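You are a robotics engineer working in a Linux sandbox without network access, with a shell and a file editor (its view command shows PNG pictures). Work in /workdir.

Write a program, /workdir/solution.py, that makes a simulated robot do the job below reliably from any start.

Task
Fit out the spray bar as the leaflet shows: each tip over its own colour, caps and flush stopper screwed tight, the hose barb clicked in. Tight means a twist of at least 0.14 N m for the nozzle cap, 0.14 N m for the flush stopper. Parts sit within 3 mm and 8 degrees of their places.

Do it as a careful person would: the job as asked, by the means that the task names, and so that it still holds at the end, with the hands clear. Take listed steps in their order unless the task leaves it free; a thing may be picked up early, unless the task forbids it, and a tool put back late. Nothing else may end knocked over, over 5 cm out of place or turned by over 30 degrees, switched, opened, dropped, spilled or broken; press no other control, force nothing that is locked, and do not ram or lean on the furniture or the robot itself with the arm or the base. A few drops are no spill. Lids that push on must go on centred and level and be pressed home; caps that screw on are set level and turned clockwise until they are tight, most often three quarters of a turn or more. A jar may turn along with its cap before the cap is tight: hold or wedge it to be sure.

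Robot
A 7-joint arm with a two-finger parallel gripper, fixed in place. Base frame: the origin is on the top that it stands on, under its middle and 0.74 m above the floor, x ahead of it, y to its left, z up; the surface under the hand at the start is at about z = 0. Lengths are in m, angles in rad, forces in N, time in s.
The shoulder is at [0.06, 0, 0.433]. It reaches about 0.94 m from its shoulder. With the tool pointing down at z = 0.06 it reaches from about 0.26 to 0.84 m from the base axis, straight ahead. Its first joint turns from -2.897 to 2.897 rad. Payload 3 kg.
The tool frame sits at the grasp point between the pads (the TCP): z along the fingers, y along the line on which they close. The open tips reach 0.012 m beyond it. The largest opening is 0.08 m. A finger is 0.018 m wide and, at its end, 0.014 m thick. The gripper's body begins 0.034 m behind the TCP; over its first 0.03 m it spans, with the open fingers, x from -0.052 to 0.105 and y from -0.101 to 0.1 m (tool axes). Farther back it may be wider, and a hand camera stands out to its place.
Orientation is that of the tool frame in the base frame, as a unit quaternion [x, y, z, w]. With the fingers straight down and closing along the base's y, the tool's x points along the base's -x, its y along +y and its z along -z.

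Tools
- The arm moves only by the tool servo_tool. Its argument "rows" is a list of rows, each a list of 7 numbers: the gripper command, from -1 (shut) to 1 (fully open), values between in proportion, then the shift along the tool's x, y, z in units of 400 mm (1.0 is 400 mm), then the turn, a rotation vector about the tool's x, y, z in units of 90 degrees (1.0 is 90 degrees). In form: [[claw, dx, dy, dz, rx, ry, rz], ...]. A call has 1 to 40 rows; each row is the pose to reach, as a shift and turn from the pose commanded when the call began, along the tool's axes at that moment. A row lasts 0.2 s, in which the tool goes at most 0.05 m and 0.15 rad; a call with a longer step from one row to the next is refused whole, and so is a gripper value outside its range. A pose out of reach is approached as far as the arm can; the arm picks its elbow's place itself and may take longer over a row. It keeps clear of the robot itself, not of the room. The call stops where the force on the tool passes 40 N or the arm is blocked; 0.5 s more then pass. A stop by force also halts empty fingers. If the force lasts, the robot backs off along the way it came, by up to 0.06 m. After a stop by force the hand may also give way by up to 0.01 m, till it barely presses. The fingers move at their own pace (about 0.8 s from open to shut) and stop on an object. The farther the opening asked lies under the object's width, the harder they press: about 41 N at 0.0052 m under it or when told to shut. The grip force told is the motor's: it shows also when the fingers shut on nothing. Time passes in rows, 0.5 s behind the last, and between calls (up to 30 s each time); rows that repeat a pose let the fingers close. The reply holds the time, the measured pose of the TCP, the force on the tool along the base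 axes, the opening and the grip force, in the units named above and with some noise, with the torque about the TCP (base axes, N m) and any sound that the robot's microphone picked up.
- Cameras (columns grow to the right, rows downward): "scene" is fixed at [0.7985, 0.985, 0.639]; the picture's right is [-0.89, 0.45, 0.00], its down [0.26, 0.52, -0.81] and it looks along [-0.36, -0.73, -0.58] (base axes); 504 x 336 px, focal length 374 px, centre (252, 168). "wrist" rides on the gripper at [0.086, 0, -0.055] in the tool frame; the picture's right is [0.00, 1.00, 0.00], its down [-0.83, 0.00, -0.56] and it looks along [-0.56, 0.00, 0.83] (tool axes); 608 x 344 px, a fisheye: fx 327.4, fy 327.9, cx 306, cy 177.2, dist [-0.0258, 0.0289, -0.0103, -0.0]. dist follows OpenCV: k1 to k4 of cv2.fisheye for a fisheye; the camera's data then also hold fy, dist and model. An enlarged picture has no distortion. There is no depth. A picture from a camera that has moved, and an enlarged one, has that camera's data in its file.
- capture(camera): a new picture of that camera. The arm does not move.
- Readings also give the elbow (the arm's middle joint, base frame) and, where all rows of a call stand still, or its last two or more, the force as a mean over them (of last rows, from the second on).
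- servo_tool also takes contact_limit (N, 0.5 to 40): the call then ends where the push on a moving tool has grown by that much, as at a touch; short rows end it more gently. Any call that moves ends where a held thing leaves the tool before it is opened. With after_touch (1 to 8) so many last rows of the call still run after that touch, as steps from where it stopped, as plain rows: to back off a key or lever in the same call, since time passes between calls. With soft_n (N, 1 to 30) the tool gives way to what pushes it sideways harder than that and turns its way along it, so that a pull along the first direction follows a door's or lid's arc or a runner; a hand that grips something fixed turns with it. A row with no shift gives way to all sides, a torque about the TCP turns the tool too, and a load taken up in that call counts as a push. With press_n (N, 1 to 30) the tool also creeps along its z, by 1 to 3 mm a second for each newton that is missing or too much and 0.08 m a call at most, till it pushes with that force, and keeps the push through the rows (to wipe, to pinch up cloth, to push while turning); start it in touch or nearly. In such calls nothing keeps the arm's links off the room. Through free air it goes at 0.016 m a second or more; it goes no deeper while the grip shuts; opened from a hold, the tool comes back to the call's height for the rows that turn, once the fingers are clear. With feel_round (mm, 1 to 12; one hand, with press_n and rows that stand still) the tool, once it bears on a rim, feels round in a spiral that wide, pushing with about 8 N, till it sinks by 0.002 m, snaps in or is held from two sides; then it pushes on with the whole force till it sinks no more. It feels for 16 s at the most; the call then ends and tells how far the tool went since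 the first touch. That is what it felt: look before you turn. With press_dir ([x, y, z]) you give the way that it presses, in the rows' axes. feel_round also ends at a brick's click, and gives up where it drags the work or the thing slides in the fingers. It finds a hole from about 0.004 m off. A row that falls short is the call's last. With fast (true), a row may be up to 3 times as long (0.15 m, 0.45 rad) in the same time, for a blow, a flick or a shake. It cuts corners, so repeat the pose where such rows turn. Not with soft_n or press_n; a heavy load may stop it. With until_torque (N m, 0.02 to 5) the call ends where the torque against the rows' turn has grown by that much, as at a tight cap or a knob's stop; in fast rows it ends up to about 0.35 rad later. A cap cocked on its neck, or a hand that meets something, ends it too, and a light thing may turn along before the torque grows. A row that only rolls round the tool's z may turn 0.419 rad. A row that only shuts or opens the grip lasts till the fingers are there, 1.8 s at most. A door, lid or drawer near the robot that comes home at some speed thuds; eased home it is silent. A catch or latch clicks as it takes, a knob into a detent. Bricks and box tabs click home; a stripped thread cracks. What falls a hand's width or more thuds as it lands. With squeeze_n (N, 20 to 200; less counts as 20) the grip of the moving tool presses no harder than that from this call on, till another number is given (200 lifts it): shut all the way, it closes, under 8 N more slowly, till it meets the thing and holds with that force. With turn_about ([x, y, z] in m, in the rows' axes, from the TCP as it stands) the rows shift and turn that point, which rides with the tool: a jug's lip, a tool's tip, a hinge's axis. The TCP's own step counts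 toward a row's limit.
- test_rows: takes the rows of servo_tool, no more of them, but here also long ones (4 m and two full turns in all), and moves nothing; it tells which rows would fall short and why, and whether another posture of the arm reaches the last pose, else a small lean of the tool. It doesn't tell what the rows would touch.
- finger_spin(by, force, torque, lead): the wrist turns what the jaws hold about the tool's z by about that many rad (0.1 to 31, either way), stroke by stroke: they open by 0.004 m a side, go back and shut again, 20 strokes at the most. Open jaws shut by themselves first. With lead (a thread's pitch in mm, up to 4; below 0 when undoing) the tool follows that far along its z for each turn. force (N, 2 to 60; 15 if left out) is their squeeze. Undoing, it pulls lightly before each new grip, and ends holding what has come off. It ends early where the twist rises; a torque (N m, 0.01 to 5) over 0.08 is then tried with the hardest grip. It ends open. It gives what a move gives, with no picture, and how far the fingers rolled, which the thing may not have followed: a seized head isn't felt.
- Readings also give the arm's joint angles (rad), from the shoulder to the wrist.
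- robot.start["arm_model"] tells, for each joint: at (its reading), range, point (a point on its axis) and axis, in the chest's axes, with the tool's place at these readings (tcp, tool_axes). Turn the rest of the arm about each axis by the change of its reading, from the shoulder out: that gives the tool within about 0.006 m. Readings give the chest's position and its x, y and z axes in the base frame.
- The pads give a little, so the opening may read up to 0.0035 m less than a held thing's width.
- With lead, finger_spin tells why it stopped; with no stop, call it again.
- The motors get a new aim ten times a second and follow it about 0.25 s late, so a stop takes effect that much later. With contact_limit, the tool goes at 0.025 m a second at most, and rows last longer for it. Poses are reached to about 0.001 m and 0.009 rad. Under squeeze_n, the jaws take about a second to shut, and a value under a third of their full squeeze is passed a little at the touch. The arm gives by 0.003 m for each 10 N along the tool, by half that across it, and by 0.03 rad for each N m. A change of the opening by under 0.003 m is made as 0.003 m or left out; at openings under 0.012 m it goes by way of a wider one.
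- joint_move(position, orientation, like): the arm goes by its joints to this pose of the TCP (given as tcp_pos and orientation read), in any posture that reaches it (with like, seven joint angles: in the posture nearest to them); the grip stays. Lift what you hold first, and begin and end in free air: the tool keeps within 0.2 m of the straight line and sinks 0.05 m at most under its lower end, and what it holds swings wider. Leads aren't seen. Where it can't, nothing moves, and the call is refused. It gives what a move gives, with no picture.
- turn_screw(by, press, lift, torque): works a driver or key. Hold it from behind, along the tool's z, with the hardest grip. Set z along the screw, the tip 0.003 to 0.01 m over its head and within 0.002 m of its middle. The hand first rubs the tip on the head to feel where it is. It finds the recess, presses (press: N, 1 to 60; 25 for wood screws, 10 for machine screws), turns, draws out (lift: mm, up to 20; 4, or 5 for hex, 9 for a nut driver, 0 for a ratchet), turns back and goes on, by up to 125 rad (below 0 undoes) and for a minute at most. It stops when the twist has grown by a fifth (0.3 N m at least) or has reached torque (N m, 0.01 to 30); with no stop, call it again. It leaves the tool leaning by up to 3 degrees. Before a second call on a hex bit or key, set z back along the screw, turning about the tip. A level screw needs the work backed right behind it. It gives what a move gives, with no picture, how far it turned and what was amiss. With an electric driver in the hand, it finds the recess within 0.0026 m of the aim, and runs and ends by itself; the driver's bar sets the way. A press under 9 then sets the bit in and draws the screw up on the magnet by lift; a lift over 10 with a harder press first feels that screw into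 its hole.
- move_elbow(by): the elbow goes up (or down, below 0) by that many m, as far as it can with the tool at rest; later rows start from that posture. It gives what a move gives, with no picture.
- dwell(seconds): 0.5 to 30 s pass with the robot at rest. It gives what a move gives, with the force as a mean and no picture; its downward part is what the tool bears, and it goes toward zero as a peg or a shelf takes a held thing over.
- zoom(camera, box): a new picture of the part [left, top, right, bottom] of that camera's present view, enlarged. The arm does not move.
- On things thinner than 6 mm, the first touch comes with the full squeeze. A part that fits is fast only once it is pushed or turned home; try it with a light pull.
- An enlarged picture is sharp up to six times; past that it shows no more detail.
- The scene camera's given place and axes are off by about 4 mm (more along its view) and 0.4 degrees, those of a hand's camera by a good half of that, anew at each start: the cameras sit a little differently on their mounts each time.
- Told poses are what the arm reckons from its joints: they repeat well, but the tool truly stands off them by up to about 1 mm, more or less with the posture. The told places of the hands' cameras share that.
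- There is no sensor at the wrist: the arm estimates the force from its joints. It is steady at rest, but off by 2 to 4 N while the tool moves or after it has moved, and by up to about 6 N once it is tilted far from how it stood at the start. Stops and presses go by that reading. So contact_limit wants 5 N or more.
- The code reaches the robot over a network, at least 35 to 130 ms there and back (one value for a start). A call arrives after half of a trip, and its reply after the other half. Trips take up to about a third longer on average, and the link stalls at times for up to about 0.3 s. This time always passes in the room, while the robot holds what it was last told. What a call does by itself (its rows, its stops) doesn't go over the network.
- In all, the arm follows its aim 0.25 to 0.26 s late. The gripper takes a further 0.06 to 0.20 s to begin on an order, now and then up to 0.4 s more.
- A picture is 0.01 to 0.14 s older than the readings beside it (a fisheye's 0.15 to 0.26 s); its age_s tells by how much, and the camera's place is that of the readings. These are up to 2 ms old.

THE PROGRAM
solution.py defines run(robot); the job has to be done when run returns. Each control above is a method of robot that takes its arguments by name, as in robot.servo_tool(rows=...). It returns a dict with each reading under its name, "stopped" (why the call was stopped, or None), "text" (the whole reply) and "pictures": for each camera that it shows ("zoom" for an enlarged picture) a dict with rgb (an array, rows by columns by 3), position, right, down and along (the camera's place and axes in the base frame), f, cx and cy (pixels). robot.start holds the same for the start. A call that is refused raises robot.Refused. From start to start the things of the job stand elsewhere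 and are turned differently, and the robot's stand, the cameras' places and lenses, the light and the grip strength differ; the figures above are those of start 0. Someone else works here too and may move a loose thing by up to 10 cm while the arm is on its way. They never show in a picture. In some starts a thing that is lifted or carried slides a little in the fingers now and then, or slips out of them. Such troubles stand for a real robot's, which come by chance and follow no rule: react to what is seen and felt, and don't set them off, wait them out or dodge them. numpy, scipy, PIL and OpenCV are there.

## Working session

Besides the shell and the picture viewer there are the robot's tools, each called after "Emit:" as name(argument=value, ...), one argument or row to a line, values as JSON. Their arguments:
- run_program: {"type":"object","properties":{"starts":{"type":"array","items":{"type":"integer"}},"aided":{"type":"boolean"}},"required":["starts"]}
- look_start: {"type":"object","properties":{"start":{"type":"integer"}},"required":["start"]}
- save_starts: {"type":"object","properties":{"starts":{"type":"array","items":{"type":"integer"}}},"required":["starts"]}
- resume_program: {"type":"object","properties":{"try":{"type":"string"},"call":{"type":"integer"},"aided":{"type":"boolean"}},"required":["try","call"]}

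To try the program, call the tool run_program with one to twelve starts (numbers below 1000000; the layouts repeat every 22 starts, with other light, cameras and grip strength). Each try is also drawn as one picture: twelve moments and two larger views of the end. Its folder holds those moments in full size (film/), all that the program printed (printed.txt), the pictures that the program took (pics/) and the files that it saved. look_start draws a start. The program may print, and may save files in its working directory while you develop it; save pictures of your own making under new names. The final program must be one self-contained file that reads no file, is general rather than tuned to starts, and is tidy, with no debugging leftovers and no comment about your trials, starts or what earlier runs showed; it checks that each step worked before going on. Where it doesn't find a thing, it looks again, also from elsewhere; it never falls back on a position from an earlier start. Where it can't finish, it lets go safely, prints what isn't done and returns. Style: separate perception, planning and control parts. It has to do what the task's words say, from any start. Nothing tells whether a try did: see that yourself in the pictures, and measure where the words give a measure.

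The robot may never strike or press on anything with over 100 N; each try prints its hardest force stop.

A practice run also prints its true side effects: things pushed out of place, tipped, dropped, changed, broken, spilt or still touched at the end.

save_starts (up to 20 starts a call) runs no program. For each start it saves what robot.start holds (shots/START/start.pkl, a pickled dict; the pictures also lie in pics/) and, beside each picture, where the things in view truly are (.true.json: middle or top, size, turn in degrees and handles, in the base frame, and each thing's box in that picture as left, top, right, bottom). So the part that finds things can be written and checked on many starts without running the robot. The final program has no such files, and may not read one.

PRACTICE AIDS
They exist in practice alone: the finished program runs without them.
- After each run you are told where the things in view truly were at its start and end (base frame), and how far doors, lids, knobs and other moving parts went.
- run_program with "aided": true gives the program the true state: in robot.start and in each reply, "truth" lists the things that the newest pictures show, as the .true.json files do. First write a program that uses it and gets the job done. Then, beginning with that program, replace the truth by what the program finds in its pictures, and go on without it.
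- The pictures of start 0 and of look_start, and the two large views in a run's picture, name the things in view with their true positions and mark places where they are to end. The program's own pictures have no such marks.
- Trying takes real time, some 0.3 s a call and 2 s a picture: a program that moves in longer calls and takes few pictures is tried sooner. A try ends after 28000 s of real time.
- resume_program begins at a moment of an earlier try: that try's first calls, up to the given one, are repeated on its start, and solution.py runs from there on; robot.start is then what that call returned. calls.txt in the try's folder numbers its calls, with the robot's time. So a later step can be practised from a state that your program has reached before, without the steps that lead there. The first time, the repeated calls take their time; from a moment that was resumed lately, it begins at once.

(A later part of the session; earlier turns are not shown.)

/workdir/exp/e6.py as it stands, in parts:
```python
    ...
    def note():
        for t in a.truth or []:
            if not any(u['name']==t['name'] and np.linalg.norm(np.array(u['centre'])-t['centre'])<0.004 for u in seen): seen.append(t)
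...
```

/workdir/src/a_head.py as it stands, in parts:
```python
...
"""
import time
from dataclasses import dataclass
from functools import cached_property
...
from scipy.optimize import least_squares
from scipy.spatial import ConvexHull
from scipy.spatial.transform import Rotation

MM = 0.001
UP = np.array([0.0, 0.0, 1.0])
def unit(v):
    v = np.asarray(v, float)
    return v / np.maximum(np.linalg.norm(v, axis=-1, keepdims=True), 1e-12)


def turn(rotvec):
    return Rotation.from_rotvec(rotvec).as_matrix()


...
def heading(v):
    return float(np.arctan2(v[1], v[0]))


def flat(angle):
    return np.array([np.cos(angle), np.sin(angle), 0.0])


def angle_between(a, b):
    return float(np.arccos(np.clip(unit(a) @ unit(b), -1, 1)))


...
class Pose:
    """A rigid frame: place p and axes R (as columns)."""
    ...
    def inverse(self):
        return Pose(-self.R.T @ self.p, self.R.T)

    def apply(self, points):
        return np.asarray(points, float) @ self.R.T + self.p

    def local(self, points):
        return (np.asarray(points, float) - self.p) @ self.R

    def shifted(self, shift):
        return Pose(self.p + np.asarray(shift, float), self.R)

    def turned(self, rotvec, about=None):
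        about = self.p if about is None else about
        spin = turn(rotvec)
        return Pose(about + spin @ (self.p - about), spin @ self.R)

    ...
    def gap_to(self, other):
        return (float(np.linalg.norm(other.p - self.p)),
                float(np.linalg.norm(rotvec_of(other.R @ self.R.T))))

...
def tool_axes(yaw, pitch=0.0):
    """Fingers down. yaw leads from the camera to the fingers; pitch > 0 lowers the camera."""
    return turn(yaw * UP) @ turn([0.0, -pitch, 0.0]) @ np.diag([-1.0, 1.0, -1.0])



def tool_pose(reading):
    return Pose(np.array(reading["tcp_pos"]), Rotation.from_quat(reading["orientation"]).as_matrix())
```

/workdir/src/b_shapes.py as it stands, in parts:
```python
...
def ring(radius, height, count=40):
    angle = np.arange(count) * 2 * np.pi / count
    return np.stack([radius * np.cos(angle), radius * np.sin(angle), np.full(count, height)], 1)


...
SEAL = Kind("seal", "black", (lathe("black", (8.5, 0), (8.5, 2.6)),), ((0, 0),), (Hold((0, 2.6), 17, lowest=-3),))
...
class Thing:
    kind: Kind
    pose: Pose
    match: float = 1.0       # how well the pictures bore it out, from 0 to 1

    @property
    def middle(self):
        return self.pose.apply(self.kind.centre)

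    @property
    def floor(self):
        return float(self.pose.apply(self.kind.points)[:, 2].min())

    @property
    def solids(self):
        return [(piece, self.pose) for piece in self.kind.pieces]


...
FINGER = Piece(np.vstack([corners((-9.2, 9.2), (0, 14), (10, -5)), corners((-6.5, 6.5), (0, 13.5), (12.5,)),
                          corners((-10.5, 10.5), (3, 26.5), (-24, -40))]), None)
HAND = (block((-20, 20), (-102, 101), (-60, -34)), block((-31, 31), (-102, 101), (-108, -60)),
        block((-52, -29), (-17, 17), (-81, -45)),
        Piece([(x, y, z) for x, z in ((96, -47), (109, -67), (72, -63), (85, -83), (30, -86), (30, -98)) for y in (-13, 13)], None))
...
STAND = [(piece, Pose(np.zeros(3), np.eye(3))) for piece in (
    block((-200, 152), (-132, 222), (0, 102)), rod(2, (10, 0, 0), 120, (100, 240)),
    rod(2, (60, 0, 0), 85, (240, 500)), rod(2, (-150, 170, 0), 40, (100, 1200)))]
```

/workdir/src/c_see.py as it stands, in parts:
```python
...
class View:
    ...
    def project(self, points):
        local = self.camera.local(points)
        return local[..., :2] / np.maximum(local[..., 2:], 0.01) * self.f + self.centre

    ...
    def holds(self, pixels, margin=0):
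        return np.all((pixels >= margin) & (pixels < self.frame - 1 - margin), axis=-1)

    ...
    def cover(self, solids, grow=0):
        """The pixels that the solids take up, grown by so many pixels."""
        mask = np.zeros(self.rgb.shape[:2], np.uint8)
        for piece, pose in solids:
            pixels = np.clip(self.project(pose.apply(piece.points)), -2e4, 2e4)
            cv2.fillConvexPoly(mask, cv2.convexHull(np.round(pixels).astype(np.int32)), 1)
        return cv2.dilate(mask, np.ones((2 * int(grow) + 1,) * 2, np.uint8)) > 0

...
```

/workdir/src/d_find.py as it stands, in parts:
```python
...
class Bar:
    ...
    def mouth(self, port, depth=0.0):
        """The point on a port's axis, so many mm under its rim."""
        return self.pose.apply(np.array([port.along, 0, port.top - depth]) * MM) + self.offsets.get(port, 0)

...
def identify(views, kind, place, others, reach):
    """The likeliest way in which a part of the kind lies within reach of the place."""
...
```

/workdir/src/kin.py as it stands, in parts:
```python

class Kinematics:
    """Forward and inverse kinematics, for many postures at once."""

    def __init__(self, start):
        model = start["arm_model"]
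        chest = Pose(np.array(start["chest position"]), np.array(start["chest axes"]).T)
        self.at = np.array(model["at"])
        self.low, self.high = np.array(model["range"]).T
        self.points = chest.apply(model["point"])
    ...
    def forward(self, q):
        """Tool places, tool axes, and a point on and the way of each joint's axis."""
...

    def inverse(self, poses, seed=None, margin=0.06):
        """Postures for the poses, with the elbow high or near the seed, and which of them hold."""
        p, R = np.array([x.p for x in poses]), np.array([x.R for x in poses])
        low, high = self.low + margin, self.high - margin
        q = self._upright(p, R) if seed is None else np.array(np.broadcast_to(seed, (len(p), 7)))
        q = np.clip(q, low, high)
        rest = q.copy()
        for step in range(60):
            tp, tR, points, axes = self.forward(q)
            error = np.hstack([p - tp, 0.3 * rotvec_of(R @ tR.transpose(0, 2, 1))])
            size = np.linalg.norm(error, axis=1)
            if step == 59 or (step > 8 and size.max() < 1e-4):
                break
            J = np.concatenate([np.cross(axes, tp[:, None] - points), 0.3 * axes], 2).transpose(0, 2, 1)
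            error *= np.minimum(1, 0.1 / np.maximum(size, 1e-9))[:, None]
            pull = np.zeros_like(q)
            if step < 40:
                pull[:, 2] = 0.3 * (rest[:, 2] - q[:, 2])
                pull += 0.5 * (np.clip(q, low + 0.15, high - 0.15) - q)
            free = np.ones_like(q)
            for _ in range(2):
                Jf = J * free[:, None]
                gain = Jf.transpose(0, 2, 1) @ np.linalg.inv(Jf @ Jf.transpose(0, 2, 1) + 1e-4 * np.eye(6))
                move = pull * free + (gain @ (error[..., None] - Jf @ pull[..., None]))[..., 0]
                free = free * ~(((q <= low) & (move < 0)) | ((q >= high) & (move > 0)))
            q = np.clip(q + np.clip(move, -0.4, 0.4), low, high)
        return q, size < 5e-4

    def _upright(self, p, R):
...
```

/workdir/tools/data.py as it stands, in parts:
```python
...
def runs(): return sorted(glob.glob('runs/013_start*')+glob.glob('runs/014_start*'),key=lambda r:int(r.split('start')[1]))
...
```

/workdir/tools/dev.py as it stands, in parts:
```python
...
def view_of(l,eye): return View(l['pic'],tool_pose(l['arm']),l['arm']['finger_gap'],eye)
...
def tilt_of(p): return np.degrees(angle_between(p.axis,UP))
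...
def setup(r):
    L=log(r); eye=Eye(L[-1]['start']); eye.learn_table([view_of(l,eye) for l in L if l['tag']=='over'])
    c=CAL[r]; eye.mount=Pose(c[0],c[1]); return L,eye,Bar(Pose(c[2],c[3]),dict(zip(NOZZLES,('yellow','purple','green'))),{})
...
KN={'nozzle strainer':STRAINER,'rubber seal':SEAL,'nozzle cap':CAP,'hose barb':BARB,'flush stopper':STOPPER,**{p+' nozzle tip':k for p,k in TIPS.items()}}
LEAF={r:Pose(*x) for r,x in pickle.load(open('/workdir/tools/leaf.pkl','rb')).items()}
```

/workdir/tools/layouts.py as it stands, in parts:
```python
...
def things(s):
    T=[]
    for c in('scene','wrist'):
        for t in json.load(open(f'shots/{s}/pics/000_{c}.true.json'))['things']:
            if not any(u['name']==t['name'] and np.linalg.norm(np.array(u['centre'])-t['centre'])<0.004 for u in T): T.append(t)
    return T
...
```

View /tmp/m.png

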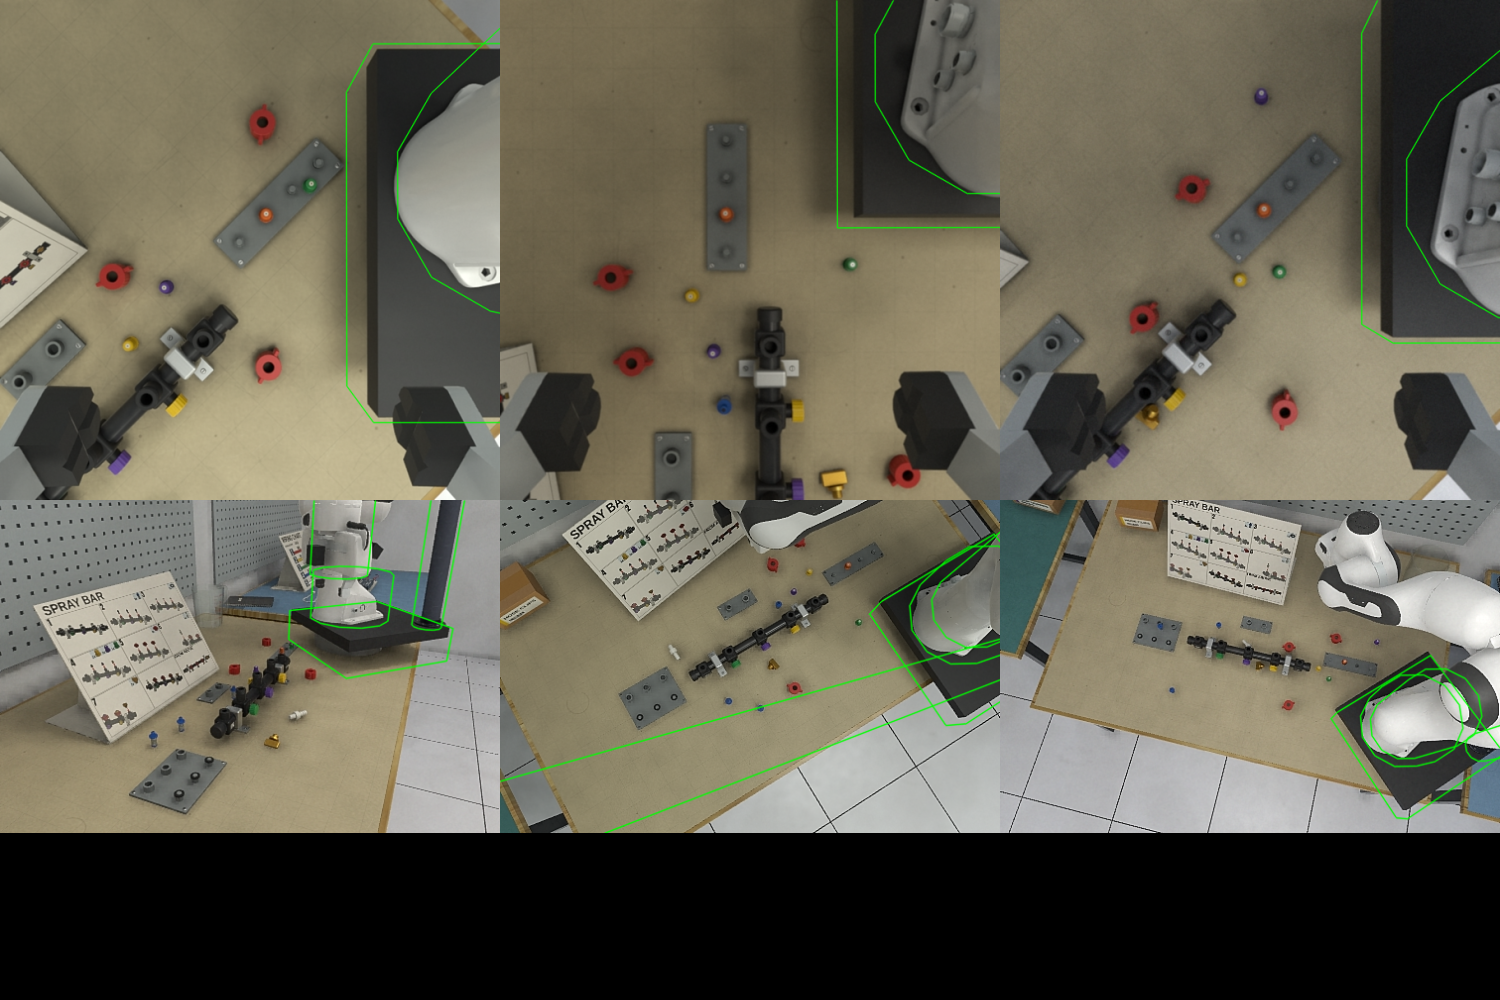

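```bash
cd /workdir && rm -f .gitignore && sed -i 's/block((-200, 152), (-132, 222), (0, 102)), rod(2, (10, 0, 0), 120, (100, 240)),/block((-200, 152), (-132, 222), (68, 102)), rod(2, (0, 0, 0), 125, (0, 240)),/' src/b_shapes.py && python3 - <<'E'
k=open('/workdir/src/kin.py').read()
k=k[k.index('class Kinematics'):]
k=k.replace('''    def inverse(self, poses, seed=None, margin=0.06):
        """Postures for the poses, with the elbow high or near the seed, and which of them hold."""
        p, R = np.array([x.p for x in poses]), np.array([x.R for x in poses])
        low, high = self.low + margin, self.high - margin
        q = self._upright(p, R) if seed is None else np.array(np.broadcast_to(seed, (len(p), 7)))
        q = np.clip(q, low, high)
''','''    def inverse(self, poses, seed=None):
        """Postures for the poses, with the elbow high or near the seed, and which of them hold."""
        p, R = stacked(poses)
        if seed is not None:
            return self._solve(p, R, np.broadcast_to(seed, (len(p), 7)))
        q, ok = self._solve(p, R, self._upright(p, R))
        for swivel in (0.8, -0.8):
            left = np.flatnonzero(~ok)
            if len(left):
                q[left], ok[left] = self._solve(p[left], R[left], self._upright(p[left], R[left]) + swivel * np.array([-0.7, 0, 1, 0, -0.5, 0, 0]))
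        return q, ok

    def strain(self, q):
        """How near the postures come to the joints' stops, or to a sideways elbow."""
        slack = np.minimum(q - self.low, self.high - q)
        return np.sum(np.maximum(0, 1 - slack / 0.3) ** 2, axis=-1) + 0.3 * q[..., 2] ** 2

    def _solve(self, p, R, q):
        low, high = self.low + 0.06, self.high - 0.06
        q = np.clip(q, low, high)
''')
open('/workdir/src/e_kin.py','w').write('''

# ---------------------------------------------------------------------------- planning

def stacked(poses):
    return np.array([pose.p for pose in poses]), np.array([pose.R for pose in poses])


'''+k)
E
cat > src/f_plan.py <<'E'


def skin(piece, step):
    """Points all over a piece's surface, about a step apart."""
    dots = []
    for a, b, c in piece.points[ConvexHull(piece.points).simplices]:
        n = int(np.ceil(2 * max(map(np.linalg.norm, (a - b, b - c, c - a))) / step))
        dots += [(i * a + j * b + (n - i - j) * c) / n for i in range(n + 1) for j in range(n + 1 - i)]
    kept = list(piece.points)
    for dot in dots:
        if np.linalg.norm(np.array(kept) - dot, axis=1).min() > 0.8 * step:
            kept.append(dot)
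    return np.array(kept)


FINGER_SKIN = skin(FINGER, 6 * MM)
HAND_SKIN = np.vstack([skin(piece, 17 * MM) for piece in HAND])
WRIST_BALLS = np.array([[0, 0, -130, 47], [0, -60, -135, 35], [0, 0, -170, 52], [0, 0, -220, 56]]) * MM
FAR = 0.03


def hand_balls(gap, load=None):
    """The hand at that opening, and what it holds, as balls in the tool's frame: x, y, z and radius."""
    finger = FINGER_SKIN + [0, gap / 2, 0]
    parts = [(finger, 0), (finger * [1, -1, 1], 0), (HAND_SKIN, 3 * MM)]
    if load is not None:
        parts.append((load.pose.apply(load.kind.points[::4]), 0))
    return np.vstack([np.column_stack([points, np.full(len(points), radius)]) for points, radius in parts] + [WRIST_BALLS])


class Room:
    """What the hand and the arm have to keep clear of: the table at its level, and solids with their padding."""

    def __init__(self, level, solids, padded=()):
        self.level, self.lumps = level, []
        for (piece, pose), padding in [(s, 0.0) for s in solids] + [(s, 0.012) for s in padded]:
            points, normals = pose.apply(piece.points), piece.planes[:, :3] @ pose.R.T
            self.lumps.append((points.min(0) - padding, points.max(0) + padding,
                               normals, piece.planes[:, 3] - normals @ pose.p - padding))

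    def distance(self, points, radii):
        """The least gap between the solids and each row of balls, up to FAR."""
        gaps = np.full(points.shape[:2], FAR)
        reach = radii + FAR
        low, high = (points - reach[:, None]).min(1), (points + reach[:, None]).max(1)
        for lump_low, lump_high, normals, offsets in self.lumps:
            rows = np.flatnonzero(np.all((high > lump_low) & (low < lump_high), axis=1))
            row, ball = np.nonzero(points[rows, :, 2] - reach < lump_high[2])
            near = points[rows[row], ball]
            keep = np.all((near + reach[ball, None] > lump_low) & (near - reach[ball, None] < lump_high), axis=1)
            at = rows[row[keep]], ball[keep]
            gaps[at] = np.minimum(gaps[at], (near[keep] @ normals.T + offsets).max(1) - radii[at[1]])
        return gaps.min(1)

    def hand_gaps(self, p, R, balls):
        """For each tool pose: the gap to the solids and the gap to the table."""
        points = p[:, None] + balls[:, :3] @ R.transpose(0, 2, 1)
        return self.distance(points, balls[:, 3]), (points[..., 2] - balls[:, 3]).min(1) - self.level

    def arm_gaps(self, points, axes):
        """For each posture: the gap between the wrist or forearm and anything else."""
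        wrist, elbow, side = points[:, 5], points[:, 3], axes[:, 5]
        balls = np.stack([wrist + s * side for s in (-0.04, 0.04)]
                         + [wrist + share * (elbow - wrist) + s * side for share in (0.2, 0.45) for s in (-0.04, 0.04)], 1)
        radii = np.full(balls.shape[1], 0.06)
        return np.minimum(self.distance(balls, radii), (balls[..., 2] - radii).min(1) - self.level)

    def in_sight(self, origin, targets):
        """The share of the targets that no solid hides from the origin."""
        points = origin + np.linspace(0.15, 0.985, 60)[:, None] * (np.atleast_2d(targets) - origin)[:, None]
        return float(np.mean(self.distance(points, np.zeros(60)) > 0))


@dataclass(eq=False)
class Way:
    """A way in from free air to a working pose, in straight stretches."""
    poses: list              # the first lies in free air, the last is the working pose
    gap: float               # the fingers' opening on the way
    cost: float
    note: object = None
    posture: np.ndarray = None

    def steps(self, length=8 * MM):
        counts = [int(np.ceil(a.gap_to(b)[0] / length)) for a, b in zip(self.poses, self.poses[1:])]
        return [Pose(a.p + k / n * (b.p - a.p), b.R) for a, b, n in zip(self.poses, self.poses[1:], counts)
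                for k in range(n)] + self.poses[-1:]


def crowding(gaps, wanted=8 * MM):
    return 3 * np.maximum(0, 1 - gaps / wanted) ** 2


def pad_seat(hold, axis, up, height):
    """Where on the pads (x, z of the tool) a hold's middle should lie, and how firm that is (0 to 1).

    axis and up are the part's axis and the vertical in the tool's axes; height is the hold's above the floor.
    """
    middle, length = np.mean(hold.span) * MM, np.ptp(hold.span) * MM
    seats = np.stack(np.meshgrid(np.arange(-9, 9.1, 0.5), [0], np.arange(-3, 12.1, 0.5)), -1).reshape(-1, 3) * MM
    tips = FINGER.points[FINGER.points[:, 2] > -0.01] * [1, 0, 1]
    along, above = (tips[None] - seats[:, None]) @ axis + middle, (tips[None] - seats[:, None]) @ up + height
    allowed = (along.min(1) >= hold.lowest * MM) & (along.max(1) <= hold.highest * MM) & (above.min(1) > 0.8 * MM)
    line = seats[:, None] + np.linspace(-0.5, 0.5, 7)[:, None] * length * axis
    x, z = np.abs(line[..., 0]), line[..., 2]
    inside = np.min([0.009 - x, 0.012 - z, z + 0.005, (0.0188 - x - z) / np.sqrt(2)], axis=0)
    firmness = np.clip(inside / (3 * MM), 0, 1).mean(1) * allowed
    best = np.argmax(firmness - np.linalg.norm(seats - [0, 0, 0.006], axis=1))
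    return seats[best], firmness[best]


def closing_lines(thing, hold):
    """The directions along which the pads may close on a part, each with a cost."""
    axis = thing.pose.axis
    if hold.across:
        spin, leeway = hold.across
        spins = [(spin + k * leeway / 2, 0.15 * k * k) for k in ((-2, -1, 0, 1, 2) if leeway else (0,))]
        lines = [(thing.pose.R @ flat(np.radians(spin)), cost) for spin, cost in spins]
        lines = [(line, cost + 10 * line[2] ** 2) for line, cost in lines if abs(line[2]) < 0.35]
    elif abs(axis[2]) > 0.9:
        lines = [(unit(np.cross(axis, flat(angle))), 0.0) for angle in np.radians(np.arange(0, 180, 15))]
    else:
        lines = [(unit(np.cross(axis, UP)), 0.0)]
    return [(sign * line, cost) for line, cost in lines for sign in (1, -1)]


def grasp_poses(thing):
    """Every tool pose that holds the part, with its hold and a cost."""
    standing = thing.pose.axis[2] > 0.9
    pitches = (0, -12, -24, -36, -46, 12, 24) if standing else range(-48, 31, 6)
    seats = {}
    for rank, hold in enumerate(thing.kind.holds):
        middle = thing.pose.apply(UP * np.mean(hold.span) * MM)
        height = middle[2] - thing.floor + (0.008 if thing.perched else 0)
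        for (line, extra), pitch in itertools.product(closing_lines(thing, hold), pitches):
            down = unit(line[2] * line - UP)
            R = np.column_stack([np.cross(line, down), line, down]) @ turn([0, -np.radians(pitch), 0])
            key = rank, *np.round(thing.pose.axis @ R, 1), pitch
            if key not in seats:
                seats[key] = pad_seat(hold, thing.pose.axis @ R, R[2], height)
            seat, firmness = seats[key]
            if firmness > 0.3:
                cost = extra + 0.7 * rank + 2.5 * (1 - firmness) + (abs(pitch) / 20 if standing else (pitch / 50) ** 2)
                yield Pose(middle - R @ seat, R), hold, cost


class Planner:
    """Chooses viewpoints, grasps, placings and routes in a room."""

    def __init__(self, kinematics, room, posture):
        self.kinematics, self.room, self.posture = kinematics, room, posture

    def sift(self, ways, load=None, least=1.2 * MM, doubt=None):
        """Yields those of the ways that the arm can go, roughly the cheapest first."""
        for gap in {way.gap for way in ways}:
            group, balls = [way for way in ways if way.gap == gap], hand_balls(gap)
            p, R = stacked([way.poses[-1] for way in group])
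            gaps, heights = self.room.hand_gaps(p, R, balls)
            for way, cost, free in zip(group, crowding(gaps), (gaps > least) & (heights > 0)):
                way.cost += cost if free else np.inf
                if doubt and free:
                    way.cost += doubt(way.poses[-1].apply(balls[:, :3]))
        ways = sorted((way for way in ways if way.cost < np.inf), key=lambda way: way.cost)
        for start in range(0, len(ways), 40):
            batch = ways[start:start + 40]
            inner, reached = self.kinematics.inverse([way.poses[-1] for way in batch])
            outer, entered = self.kinematics.inverse([way.poses[0] for way in batch], inner)
            gaps = np.minimum(*(self.room.arm_gaps(*self.kinematics.forward(q)[2:]) for q in (inner, outer)))
            costs = (np.maximum(self.kinematics.strain(inner), self.kinematics.strain(outer)) + crowding(gaps, 0.02)
                     + 0.12 * np.abs(outer - self.posture).max(1) + 0.5 * np.abs(outer - inner).max(1))
            for way, posture, cost in zip(batch, outer, costs):
                way.posture, way.cost = posture, way.cost + cost
            for way in sorted(itertools.compress(batch, reached & entered & (gaps > 0)), key=lambda way: way.cost):
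                if self._free(way, load(way) if load else None, least):
                    yield way

    def _free(self, way, load, least):
        p, R = stacked(way.steps())
        gaps = self.room.hand_gaps(p, R, hand_balls(way.gap))[0]
        if load is not None:
            points = p[:, None] + load.pose.apply(load.kind.points[::2]) @ R.transpose(0, 2, 1)
            carried = self.room.distance(points, np.zeros(points.shape[1]))
            if carried.min() < min(carried[-1] - 0.5 * MM, least):
                return False
        return gaps.min() > least and gaps[0] > 6 * MM

    def viewpoints(self, eye, target, distance, tilt, aside=0.0, unlike=(), gap=0.08, leeway=25):
        """Poses that show the target about tilt degrees off the vertical and aside degrees under the picture's middle."""
        way = eye.told.R @ [0, np.sin(np.radians(aside)), np.cos(np.radians(aside))]
        slant = np.degrees(angle_between(way, UP))
        probes = target + np.vstack([ring(8 * MM, 0, 6), [0, 0, 0]]) + 3 * MM * UP
        ways = []
        for yaw, more, farther in itertools.product(range(0, 360, 20), (0, -0.5, 0.5, 1, 1.6), (1, 0.8, 1.3)):
            R = tool_axes(np.radians(yaw), np.radians(tilt + more * leeway - slant))
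            ray = R @ way
            camera = target - farther * distance * ray
            cost = abs(more) + 3 * abs(np.log(farther)) + sum(3 * max(0, 1 - angle_between(ray, other) / 0.7) for other in unlike)
            ways.append(Way([Pose(camera - R @ eye.told.p, R)], gap, cost, camera))
        for way in ways:
            way.cost += np.inf if way.poses[0].p[2] < self.room.level + 0.06 else 0
        found = itertools.islice(self.sift(ways, least=0.015), 30)
        return sorted(found, key=lambda way: way.cost + 5 * (1 - self.room.in_sight(way.note, probes)))

    def grasps(self, thing, doubt=None):
        """Ways to the part, with the hold as their note: from above, else along the fingers or low from the side."""
        ways = []
        for pose, hold, cost in grasp_poses(thing):
            side = unit(np.cross(pose.R[:, 1], UP))
            tracks = [([0.06 * UP], 0), ([0.06 * UP - 0.035 * pose.axis, -0.035 * pose.axis], 0.6)]
            tracks += [([0.06 * UP + s * side, 0.003 * UP + s * side, 0.002 * UP], 1.2) for s in (-0.035, 0.035)]
            for (play, narrow), (track, awkward) in itertools.product(((12 * MM, 0), (5 * MM, 0.8)), tracks):
                ways.append(Way([pose.shifted(shift) for shift in track] + [pose], hold.width * MM + play,
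                                cost + narrow + awkward, hold))
        return self.sift(ways, lambda way: in_hand(thing, way.poses[-1]), doubt=doubt)

    def placings(self, load, width, seat, rise=0.045):
        """Ways that set the held part down in the seat's pose, turned about the vertical as suits the arm."""
        ways = []
        for spin in np.radians(np.arange(0, 360, 15)):
            goal = seat.turned(spin * UP, seat.apply(load.kind.centre))
            pose = goal @ load.pose.inverse()
            ways.append(Way([pose.shifted(rise * UP), pose], width + 8 * MM, 0.0, goal))
        return self.sift(ways, least=-0.5 * MM)

    def route(self, goal, gap, load=None):
        """Postures that lead to the goal posture along straight, free lines of the joints; None if there are none."""
        balls = hand_balls(gap, load)
        nodes = np.array([self.posture, goal])
        gaps, heights = self._posture_gaps(nodes, balls)
        least, lowest = min(0.012, gaps.min() - 1.5 * MM), min(0.04, heights.min() - 2 * MM)
        if self._line_is_free(*nodes, balls, least, lowest):
            return [goal]
        nodes = np.vstack([nodes, self._stopovers(nodes)])
        lengths = np.abs(nodes[:, None] - nodes).max(2) + 0.8
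        checked = set()
        while True:
            before = dijkstra(lengths, indices=0, return_predecessors=True)[1]
            if before[1] < 0:
                return None
            chain = [1]
            while chain[-1]:
                chain.append(before[chain[-1]])
            for b, a in zip(chain, chain[1:]):
                if (a, b) not in checked and not self._line_is_free(nodes[a], nodes[b], balls, least, lowest):
                    lengths[a, b] = np.inf
                    break
                checked.add((a, b))
            else:
                return list(nodes[chain[-2::-1]])

    def _stopovers(self, ends):
        """Postures over either end, and upright ones between and beside them."""
        p, R = self.kinematics.forward(ends)[:2]
        lifted = [(Pose(p[k] + rise * UP, R[k]), ends[k]) for k in (0, 1) for rise in (0.05, 0.12, 0.24)]
        for share, height in itertools.product((0, 0.33, 0.67, 1), (0.2, 0.38)):
            seed = ends[0] + share * (ends[1] - ends[0])
            place, axes = (x[0] for x in self.kinematics.forward(seed)[:2])
            for reach in (np.clip(np.hypot(*place[:2]), 0.36, 0.7), 0.42):
                lifted.append((Pose(reach * flat(heading(place)) + height * UP, tool_axes(heading(np.cross(axes[:, 1], UP)))), seed))
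        q, ok = self.kinematics.inverse([pose for pose, _ in lifted], np.array([seed for _, seed in lifted]))
        return q[ok]

    def _posture_gaps(self, q, balls):
        p, R, points, axes = self.kinematics.forward(q)
        gaps, heights = self.room.hand_gaps(p, R, balls)
        return np.minimum(gaps, self.room.arm_gaps(points, axes)), heights

    def _line_is_free(self, a, b, balls, least, lowest):
        q = np.linspace(a, b, int(np.abs(b - a).max() / 0.03) + 4)
        p = self.kinematics.forward(q)[0]
        if np.linalg.norm(p - np.linspace(p[0], p[-1], len(p)), axis=1).max() > 0.16 or p[:, 2].min() < min(p[[0, -1], 2]) - 0.035:
            return False
        gaps, heights = self._posture_gaps(q, balls)
        return gaps.min() >= least and heights.min() >= lowest


def in_hand(thing, tool):
    return Thing(thing.kind, tool.inverse() @ thing.pose, thing.match)
E
python3 - <<'E'
s=open('/workdir/src/a_head.py').read()
s=s.replace("import time\n","import itertools\nimport time\n").replace("from scipy.spatial import ConvexHull\n","from scipy.sparse.csgraph import dijkstra\nfrom scipy.spatial import ConvexHull\n").replace("])\n\n\n\ndef tool_pose","])\n\n\ndef tool_pose")
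open('/workdir/src/a_head.py','w').write(s)
s=open('/workdir/src/b_shapes.py').read()
s=s.replace('''    @property
    def solids(self):
        return [(piece, self.pose) for piece in self.kind.pieces]
''','''    @property
    def perched(self):
        """Whether it sits on a peg or a port, with free air round its lower end."""
        return self.floor > 0.009

    @property
    def solids(self):
        return [(piece, self.pose) for piece in self.kind.pieces]
''')
open('/workdir/src/b_shapes.py','w').write(s)
E
cat >> tools/dev.py <<'E'
def true_things(r,L=None):
    """things from the truth; lying ones by the pictures"""
    L,eye,bar=setup(r); out=[]
    for t in L[-1]['truth']:
        if t['name'] not in KN: continue
        k=KN[t['name']]
        if t['tilt']==0 and not k.winged: out.append(Thing(k,Pose(np.array([*t['centre'][:2],t['foot_top_z'][0]]),np.eye(3)))); continue
        V=[view_of(l,eye) for l in L if l['tag'] in(t['name'],'survey')]; V=[v for v in V if v.holds(v.project(np.array(t['centre'])),60) and not v.cover(v.fingers,30)[tuple(v.project(np.array(t['centre'])).astype(int)[::-1])]]
        V.sort(key=lambda v:-v.f); fl=0.005*(t['foot_top_z'][0]>0.003) if t['tilt']==0 else 0.005*(t['centre'][2]>0.0125)
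        f=identify(V[:1],k,np.array([*t['centre'][:2],fl]),bar.solids,0.012)
        out.append(Thing(k,f.pose.shifted([0,0,fl-f.floor]),f.match))
    return out
E
cat > /tmp/a.py <<'E'
exec(open('tools/dev.py').read())
W={}
for r in runs():
    T=true_things(r); W[r]=[(t.kind.name,t.pose.p,t.pose.R) for t in T]
    print(r[-2:],[(t.kind.name[:6],round(t.match,2),round(tilt_of(t.pose)),round(t.floor*1000)) for t in T if t.match<0.8 or (t.floor>0.002 and t.kind is not SEAL)])
pickle.dump(W,open('tools/things.pkl','wb'))
E
export PYTHONPATH=$PYTHONPATH:.; time python3 /tmp/a.py
```

```text
44 [('green ', 1.0, 0, 5), ('orange', 1.0, 0, 11)]
45 [('orange', 1.0, 0, 11)]
46 [('orange', 1.0, 0, 11)]
47 [('orange', 1.0, 0, 11)]Traceback (most recent call last):
  File "/tmp/a.py", line 4, in <module>
    T=true_things(r); W[r]=[(t.kind.name,t.pose.p,t.pose.R) for t in T]
  File "<string>", line 48, in true_things
  File "src/d_find.py", line 149, in identify
    hidden = views[0].cover(others, 0.8 * MM * views[0].scale(place))
             ~~~~~^^^
IndexError: list index out of range

real	0m8.815s
user	0m7.576s
sys	0m1.281s
```

```bash
cd /workdir && export PYTHONPATH=$PYTHONPATH:. && sed -i "s/V=\[v for v in V if v.holds(v.project(np.array(t\['centre'\])),60) and not v.cover(v.fingers,30)/V=[v for v in V if v.holds(v.project(np.array(t['centre'])),15) and not v.cover(v.fingers,3)/" tools/dev.py && python3 /tmp/a.py && cat > /tmp/plan.py <<'E'
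exec(open('tools/dev.py').read())
W=pickle.load(open('tools/things.pkl','rb')); KB={k.name:k for k in KINDS}
def desc(w): R=w.poses[-1].R; return 'c%.1f p%.0f n%d g%.0f'%(w.cost,-np.degrees(np.arcsin(R[2,0])),len(w.poses),w.gap*1000)
for r in runs()[int(sys.argv[1])::2]:
    L,eye,bar=setup(r); K=Kinematics(L[-1]['start']); T=[Thing(KB[n],Pose(p,R)) for n,p,R in W[r]]; q=K.inverse([Pose(bar.pose.p+[0,0,0.25],tool_axes(heading(bar.pose.p)))])[0][0]
    jobs=[(STRAINER,p,54) for p in NOZZLES]+[(SEAL,p,82.5) for p in NOZZLES]+[(TIPS[bar.paints[p]],p,82.5) for p in NOZZLES]+[(CAP,p,72) for p in NOZZLES]+[(BARB,INLET,57),(STOPPER,FLUSH,58)]
    fitted=[]; out=[]; t0=time.time()
    for k,port,z in jobs:
        t=[x for x in T if x.kind is k][0]; T.remove(t)
        room=Room(0,bar.solids+STAND+[s for x in T+fitted for s in x.solids],[(LEAFLET,LEAF[r])]); P=Planner(K,room,q)
        room2=Room(0,bar.solids+STAND+[s for x in T+fitted if np.linalg.norm((x.middle-bar.mouth(port))[:2])>0.01 for s in x.solids],[(LEAFLET,LEAF[r])])
        vp=P.viewpoints(eye,t.middle,0.19,12)
        seat=Pose(bar.mouth(port)*[1,1,0]+z*MM*UP,np.eye(3)); n=0; got=None; first=None
        for g in itertools.islice(P.grasps(t),40):
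            n+=1; first=first or g
            if not g.note.fits: continue
            load=in_hand(t,g.poses[-1]); pl=next(Planner(K,room2,g.posture).placings(load,g.note.width*MM,seat),None)
            if pl: got=(g,pl); break
        s=k.name[:7]+str(bar.pose.local(t.middle)[:2].round(2))
        if not vp: out.append(s+' NOVIEW')
        if not got: out.append(s+' NONE n=%d %s'%(n,first and (desc(first),first.note.fits)))
        else:
            g,pl=got; a=P.route(g.posture,g.gap); b=Planner(K,room2,g.posture).route(pl.posture,g.gap,load); q=pl.posture
            if g.cost>3.2 or pl.cost>2 or a is None or b is None or n>1: out.append('%s %s | %s n%d r%s %s'%(s,desc(g),desc(pl),n,a and len(a),b and len(b)))
        fitted.append(Thing(k,seat))
    print(r[-2:],'%.0fs'%(time.time()-t0),*out,sep='\n   ',flush=True)
E
cat > tools/two.sh <<'E'
#!/bin/bash
export PYTHONPATH=$PYTHONPATH:. OMP_NUM_THREADS=1 OPENBLAS_NUM_THREADS=1
python3 $1 0 > /tmp/o0 2>&1 & python3 $1 1 > /tmp/o1 2>&1; wait; cat /tmp/o0 /tmp/o1
E
chmod +x tools/two.sh; timeout 560 tools/two.sh /tmp/plan.py
```

```text
44 [('green ', 1.0, 0, 5), ('orange', 1.0, 0, 11)]
45 [('orange', 1.0, 0, 11)]
46 [('orange', 1.0, 0, 11)]
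47 [('orange', 1.0, 0, 11)]
48 [('orange', 1.0, 0, 11)]
49 [('orange', 1.0, 0, 11)]
50 [('purple', 1.0, 0, 5), ('orange', 1.0, 0, 11)]
51 [('orange', 1.0, 0, 11)]
52 [('orange', 1.0, 0, 11)]
53 [('strain', np.float64(0.65), 73, 0), ('hose b', np.float64(0.8), 89, 0), ('orange', 1.0, 0, 11)]
54 [('hose b', np.float64(0.92), 89, 5), ('orange', 1.0, 0, 11)]
55 [('orange', 1.0, 0, 11)]
56 [('orange', 1.0, 0, 11), ('strain', 1.0, 0, 5)]
57 [('strain', 1.0, 0, 5), ('orange', 1.0, 0, 11)]
58 [('hose b', np.float64(0.74), 91, 0), ('orange', 1.0, 0, 11)]
59 [('orange', 1.0, 0, 11)]
60 [('strain', 1.0, 0, 5), ('orange', 1.0, 0, 11)]
61 [('orange', 1.0, 0, 11)]
62 [('orange', 1.0, 0, 11), ('yellow', 1.0, 0, 5)]
63 [('orange', 1.0, 0, 11)]
64 [('orange', 1.0, 0, 11)]
65 [('orange', 1.0, 0, 11)]
44
   20s
   straine[ 0.25 -0.11] c0.9 p-0 n2 g29 | c2.5 p-0 n2 g25 n1 r1 2
   straine[ 0.18 -0.1 ] c0.9 p-0 n2 g29 | c2.4 p-0 n2 g25 n1 r1 1
   straine[ 0.   -0.06] c1.0 p-0 n2 g29 | c2.3 p-0 n2 g25 n1 r1 1
   flush s[0.15 0.1 ] NONE n=0 None
46
   17s
   straine[0.16 0.1 ] c0.9 p-0 n2 g29 | c2.4 p-0 n2 g25 n1 r1 2
   straine[0.1  0.16] c0.9 p-0 n2 g29 | c2.3 p-0 n2 g25 n1 r1 1
   straine[-0.09 -0.05] c0.8 p-0 n2 g29 | c2.3 p-0 n2 g25 n1 r1 1
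   hose ba[ 0.21 -0.09] c0.5 p-0 n2 g30 | c1.2 p-89 n2 g26 n8 r1 2
   flush s[0.01 0.08] NONE n=0 None
48
   17s
   straine[0.4  0.17] c1.6 p12 n2 g29 | c2.5 p12 n2 g25 n1 r1 2
   straine[0.14 0.08] c0.8 p-0 n2 g29 | c2.3 p-0 n2 g25 n1 r1 1
   straine[0.04 0.1 ] c0.8 p-0 n2 g29 | c2.3 p-0 n2 g25 n1 r1 1
   cap[-0.17 -0.04] NONE n=0 None
   hose ba[ 0.32 -0.23] NONE n=0 None
   flush s[ 0.09 -0.11] NONE n=40 ('c1.7 p12 n2 g24', False)
50
   19s
   straine[ 0.09 -0.17] c0.9 p-0 n2 g29 | c2.4 p-0 n2 g25 n1 r1 1
   straine[ 0.15 -0.12] c0.9 p-0 n2 g29 | c2.3 p-0 n2 g25 n1 r1 1
   straine[0.36 0.16] c2.2 p24 n2 g29 | c2.2 p24 n2 g25 n1 r1 2
   cap[-0.34  0.02] c3.7 p-46 n2 g42 | c0.2 p-46 n2 g38 n1 r2 2
   hose ba[-0.28 -0.15] c0.6 p-0 n2 g30 | c1.2 p-88 n2 g26 n5 r2 2
   flush s[ 0.09 -0.03] NONE n=0 None
52
   17s
   straine[0.32 0.1 ] c1.1 p-0 n2 g29 | c2.5 p-0 n2 g25 n1 r1 2
   straine[ 0.26 -0.15] c1.6 p12 n2 g29 | c2.3 p12 n2 g25 n1 r1 1
   straine[ 0.19 -0.15] c0.9 p-0 n2 g29 | c2.3 p-0 n2 g25 n1 r1 1
   hose ba[0.03 0.04] NONE n=0 None
   flush s[-0.16 -0.08] c0.8 p24 n2 g42 | c0.5 p-89 n2 g38 n8 r1 2
54
   19s
   straine[0.26 0.09] c0.9 p-0 n2 g29 | c2.4 p-0 n2 g25 n1 r1 2
   straine[0.06 0.1 ] c0.9 p-0 n2 g29 | c2.3 p-0 n2 g25 n1 r1 1
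   straine[ 0.14 -0.1 ] c0.9 p-0 n2 g29 | c2.3 p-0 n2 g25 n1 r1 1
   hose ba[ 0.03 -0.1 ] NONE n=0 None
   flush s[0.07 0.06] c1.1 p24 n2 g42 | c0.5 p-89 n2 g38 n2 r2 2
56
   18s
   straine[ 0.12 -0.08] c0.9 p-0 n2 g29 | c2.4 p-0 n2 g25 n1 r1 1
   straine[0.21 0.18] c0.9 p-0 n2 g29 | c2.3 p-0 n2 g25 n1 r1 1
   straine[ 0.31 -0.03] c1.6 p-12 n2 g29 | c2.4 p-12 n2 g25 n1 r1 1
   cap[-0.12 -0.06] NONE n=0 None
   hose ba[ 0.01 -0.03] NONE n=0 None
   flush s[-0.04  0.03] NONE n=0 None
58
   17s
   straine[ 0.25 -0.25] c1.0 p-0 n2 g29 | c2.5 p-0 n2 g25 n1 r2 2
   straine[ 0.24 -0.16] c0.9 p-0 n2 g29 | c2.4 p-0 n2 g25 n1 r1 1
   straine[ 0.11 -0.17] c0.8 p-0 n2 g29 | c2.3 p-0 n2 g25 n1 r1 1
   cap[-0.19  0.05] c4.1 p-12 n3 g42 | c0.3 p-12 n2 g38 n1 r2 2
   hose ba[-0.07  0.08] c3.4 p-48 n2 g22 | c0.3 p43 n2 g19 n1 r2 2
   flush s[0.11 0.13] c1.7 p24 n2 g42 | c0.5 p-89 n2 g38 n32 r2 2
60
   17s
   straine[0.39 0.14] c1.6 p12 n2 g29 | c2.5 p12 n2 g25 n1 r1 2
   straine[ 0.32 -0.06] c1.0 p-0 n2 g29 | c2.4 p-0 n2 g25 n1 r1 1
   straine[0.22 0.01] c0.9 p-0 n2 g29 | c2.3 p-0 n2 g25 n1 r1 2
   hose ba[-0.22  0.1 ] NONE n=0 None
   flush s[-0.2  -0.04] c1.3 p24 n2 g42 | c1.8 p-89 n2 g38 n7 r2 3
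62
   15s
   straine[0.12 0.11] c0.9 p-0 n2 g29 | c2.3 p-0 n2 g25 n1 r1 2
   straine[0.13 0.19] c0.8 p-0 n2 g29 | c2.3 p-0 n2 g25 n1 r1 1
   straine[0.32 0.17] c0.9 p-0 n2 g29 | c2.4 p-0 n2 g25 n1 r1 1
   cap[-0.2  -0.17] c4.9 p-36 n2 g35 | c0.2 p-35 n2 g38 n1 r2 2
   hose ba[-0.23  0.05] NONE n=4 ('c4.1 p6 n2 g22', False)
   flush s[-0.07 -0.05] NONE n=0 None
64
   18s
   straine[ 0.21 -0.11] c0.9 p-0 n2 g29 | c2.4 p-0 n2 g25 n1 r1 1
   straine[0.19 0.14] c0.9 p-0 n2 g29 | c2.3 p-0 n2 g25 n1 r1 1
   straine[ 0.14 -0.11] c0.9 p-0 n2 g29 | c2.3 p-0 n2 g25 n1 r1 1
   cap[-0.09 -0.04] NONE n=0 None
   hose ba[-0.25 -0.13] c0.2 p-0 n2 g30 | c1.7 p-89 n2 g26 n2 r1 2
   flush s[0.13 0.09] NONE n=40 ('c1.6 p-12 n2 g24', False)
45
   18s
   straine[0.37 0.22] c1.1 p-0 n2 g29 | c2.5 p-0 n2 g25 n1 r1 2
   straine[0.22 0.08] c0.9 p-0 n2 g29 | c2.3 p-0 n2 g25 n1 r1 2
   straine[ 0.22 -0.08] c0.9 p-0 n2 g29 | c2.3 p-0 n2 g25 n1 r1 1
   hose ba[-0.16 -0.15] c1.4 p-0 n2 g30 | c1.6 p-88 n2 g26 n17 r1 2
   flush s[-0.09  0.16] c1.2 p24 n2 g42 | c0.5 p-89 n2 g38 n12 r2 2
47
   22s
   straine[0.28 0.17] c0.9 p-0 n2 g29 | c2.4 p-0 n2 g25 n1 r1 2
   straine[0.1  0.07] c0.9 p-0 n2 g29 | c2.3 p-0 n2 g25 n1 r1 1
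   straine[0.05 0.07] c0.8 p-0 n2 g29 | c2.3 p-0 n2 g25 n1 r1 2
   hose ba[0.05 0.13] NONE n=40 ('c0.4 p12 n2 g30', True)
   flush s[-0.23 -0.12] NONE n=40 ('c1.5 p-6 n2 g24', False)
49
   17s
   straine[0.11 0.14] c0.9 p-0 n2 g29 | c2.4 p-0 n2 g25 n1 r1 1
   straine[0.3  0.18] c1.0 p-0 n2 g29 | c2.4 p-0 n2 g25 n1 r1 2
   straine[ 0.17 -0.19] c0.9 p-0 n2 g29 | c2.3 p-0 n2 g25 n1 r1 1
   hose ba[ 0.29 -0.08] c0.5 p6 n2 g30 | c1.6 p-84 n2 g26 n5 r1 2
   flush s[0.1  0.08] NONE n=0 None
51
   23s
   straine[ 0.2  -0.13] c0.9 p-0 n2 g29 | c3.1 p-0 n2 g25 n1 r1 1
   straine[ 0.19 -0.05] c0.9 p-0 n2 g29 | c2.4 p-0 n2 g25 n1 r1 2
   straine[-0.09  0.08] c1.8 p-0 n2 g29 | c2.3 p-0 n2 g25 n1 r1 2
   seal[0.37 0.02] c0.4 p-0 n2 g29 | c2.4 p-0 n2 g25 n1 r1 1
   yellow [ 0.03 -0.03] c3.8 p-46 n3 g24 | c0.1 p-46 n2 g20 n1 r1 1
   cap[0.06 0.05] NONE n=0 None
   hose ba[ 0.14 -0.05] NONE n=40 ('c2.1 p-12 n2 g22', False)
   flush s[0.   0.14] c1.2 p30 n2 g42 | c0.5 p-85 n2 g38 n19 r2 2
53
   18s
   straine[ 0.3  -0.08] c0.9 p-0 n2 g29 | c2.4 p-73 n2 g25 n1 r1 2
   straine[0.45 0.07] c2.9 p24 n2 g29 | c2.3 p24 n2 g25 n1 r2 2
   straine[ 0.15 -0.08] c0.9 p-0 n2 g29 | c2.3 p-0 n2 g25 n1 r1 1
   hose ba[0.06 0.13] c0.4 p-0 n2 g30 | c1.6 p-89 n2 g26 n6 r2 2
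   flush s[-0.39 -0.09] NONE n=40 ('c1.6 p-12 n2 g42', True)
55
   17s
   straine[ 0.31 -0.11] c0.9 p-0 n2 g29 | c3.0 p-0 n2 g25 n1 r1 2
   straine[0.3  0.08] c0.9 p-0 n2 g29 | c2.4 p-0 n2 g25 n1 r1 2
   straine[0.16 0.06] c0.9 p-0 n2 g29 | c2.3 p-0 n2 g25 n1 r1 1
   seal[0.37 0.02] c0.4 p-0 n2 g29 | c2.1 p-0 n2 g25 n1 r1 1
   flush s[-0.    0.13] c1.4 p24 n2 g42 | c0.3 p-89 n2 g38 n22 r3 None
57
   19s
   straine[0.46 0.  ] c2.3 p24 n2 g29 | c2.3 p24 n2 g25 n1 r1 1
   straine[0.09 0.06] c0.9 p-0 n2 g29 | c2.3 p-0 n2 g25 n1 r2 1
   straine[ 0.04 -0.12] c0.8 p-0 n2 g29 | c2.3 p-0 n2 g25 n1 r1 1
   green t[-0.18  0.04] c4.4 p-12 n3 g24 | c0.3 p-12 n2 g20 n1 r2 2
   hose ba[-0.11 -0.05] NONE n=0 None
   flush s[0.03 0.04] NONE n=0 None
59
   16s
   straine[ 0.25 -0.09] c0.9 p-0 n2 g29 | c3.7 p-0 n2 g25 n1 r1 2
   straine[ 0.21 -0.04] c0.9 p-0 n2 g29 | c2.4 p-0 n2 g25 n1 r1 2
   straine[ 0.46 -0.03] c1.6 p12 n2 g29 | c2.4 p12 n2 g25 n1 r1 1
   seal[0.37 0.02] c0.4 p-0 n2 g29 | c3.3 p-0 n2 g25 n1 r1 1
   flush s[0.03 0.08] NONE n=0 None
61
   18s
   straine[ 0.29 -0.25] c3.5 p-36 n2 g29 | c2.4 p-36 n2 g25 n1 r1 1
   straine[ 0.17 -0.08] c0.9 p-0 n2 g29 | c2.3 p-0 n2 g25 n1 r1 1
   straine[0.27 0.19] c0.9 p-0 n2 g29 | c2.3 p-0 n2 g25 n1 r1 1
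   cap[-0.05  0.03] NONE n=0 None
   hose ba[0.18 0.17] c0.4 p-6 n2 g30 | c1.6 p-86 n2 g26 n5 r1 2
   flush s[-0.24 -0.12] c0.8 p24 n2 g42 | c0.5 p-90 n2 g38 n10 r2 2
63
   18s
   straine[ 0.3  -0.15] c0.9 p-0 n2 g29 | c3.2 p-0 n2 g25 n1 r1 2
   straine[0.04 0.03] c3.8 p-24 n2 g20 | c0.9 p-24 n2 g16 n1 r1 2
   straine[ 0.47 -0.02] c2.7 p24 n2 g29 | c2.4 p24 n2 g25 n1 r1 1
   seal[0.37 0.02] c0.3 p-0 n2 g29 | c2.4 p-0 n2 g25 n1 r1 1
   cap[-0.05  0.09] c5.6 p-24 n3 g42 | c0.2 p-25 n2 g38 n1 r1 1
   cap[-0.1  -0.05] c3.4 p-36 n2 g42 | c0.1 p-36 n2 g38 n1 r2 2
   flush s[-0.01 -0.05] NONE n=0 None
65
   22s
   straine[ 0.27 -0.22] c3.0 p-36 n2 g29 | c2.4 p-36 n2 g25 n1 r1 1
   straine[0.06 0.08] c0.9 p-0 n2 g29 | c2.3 p-0 n2 g25 n1 r1 1
   straine[ 0.15 -0.12] c0.9 p-0 n2 g29 | c2.3 p-0 n2 g25 n1 r1 1
   cap[-0.02  0.04] NONE n=0 None
   hose ba[0.1  0.09] c0.5 p-30 n2 g30 | c1.7 p62 n2 g26 n3 r2 2
   flush s[ 0.06 -0.16] NONE n=40 ('c1.5 p-18 n2 g42', True)
```

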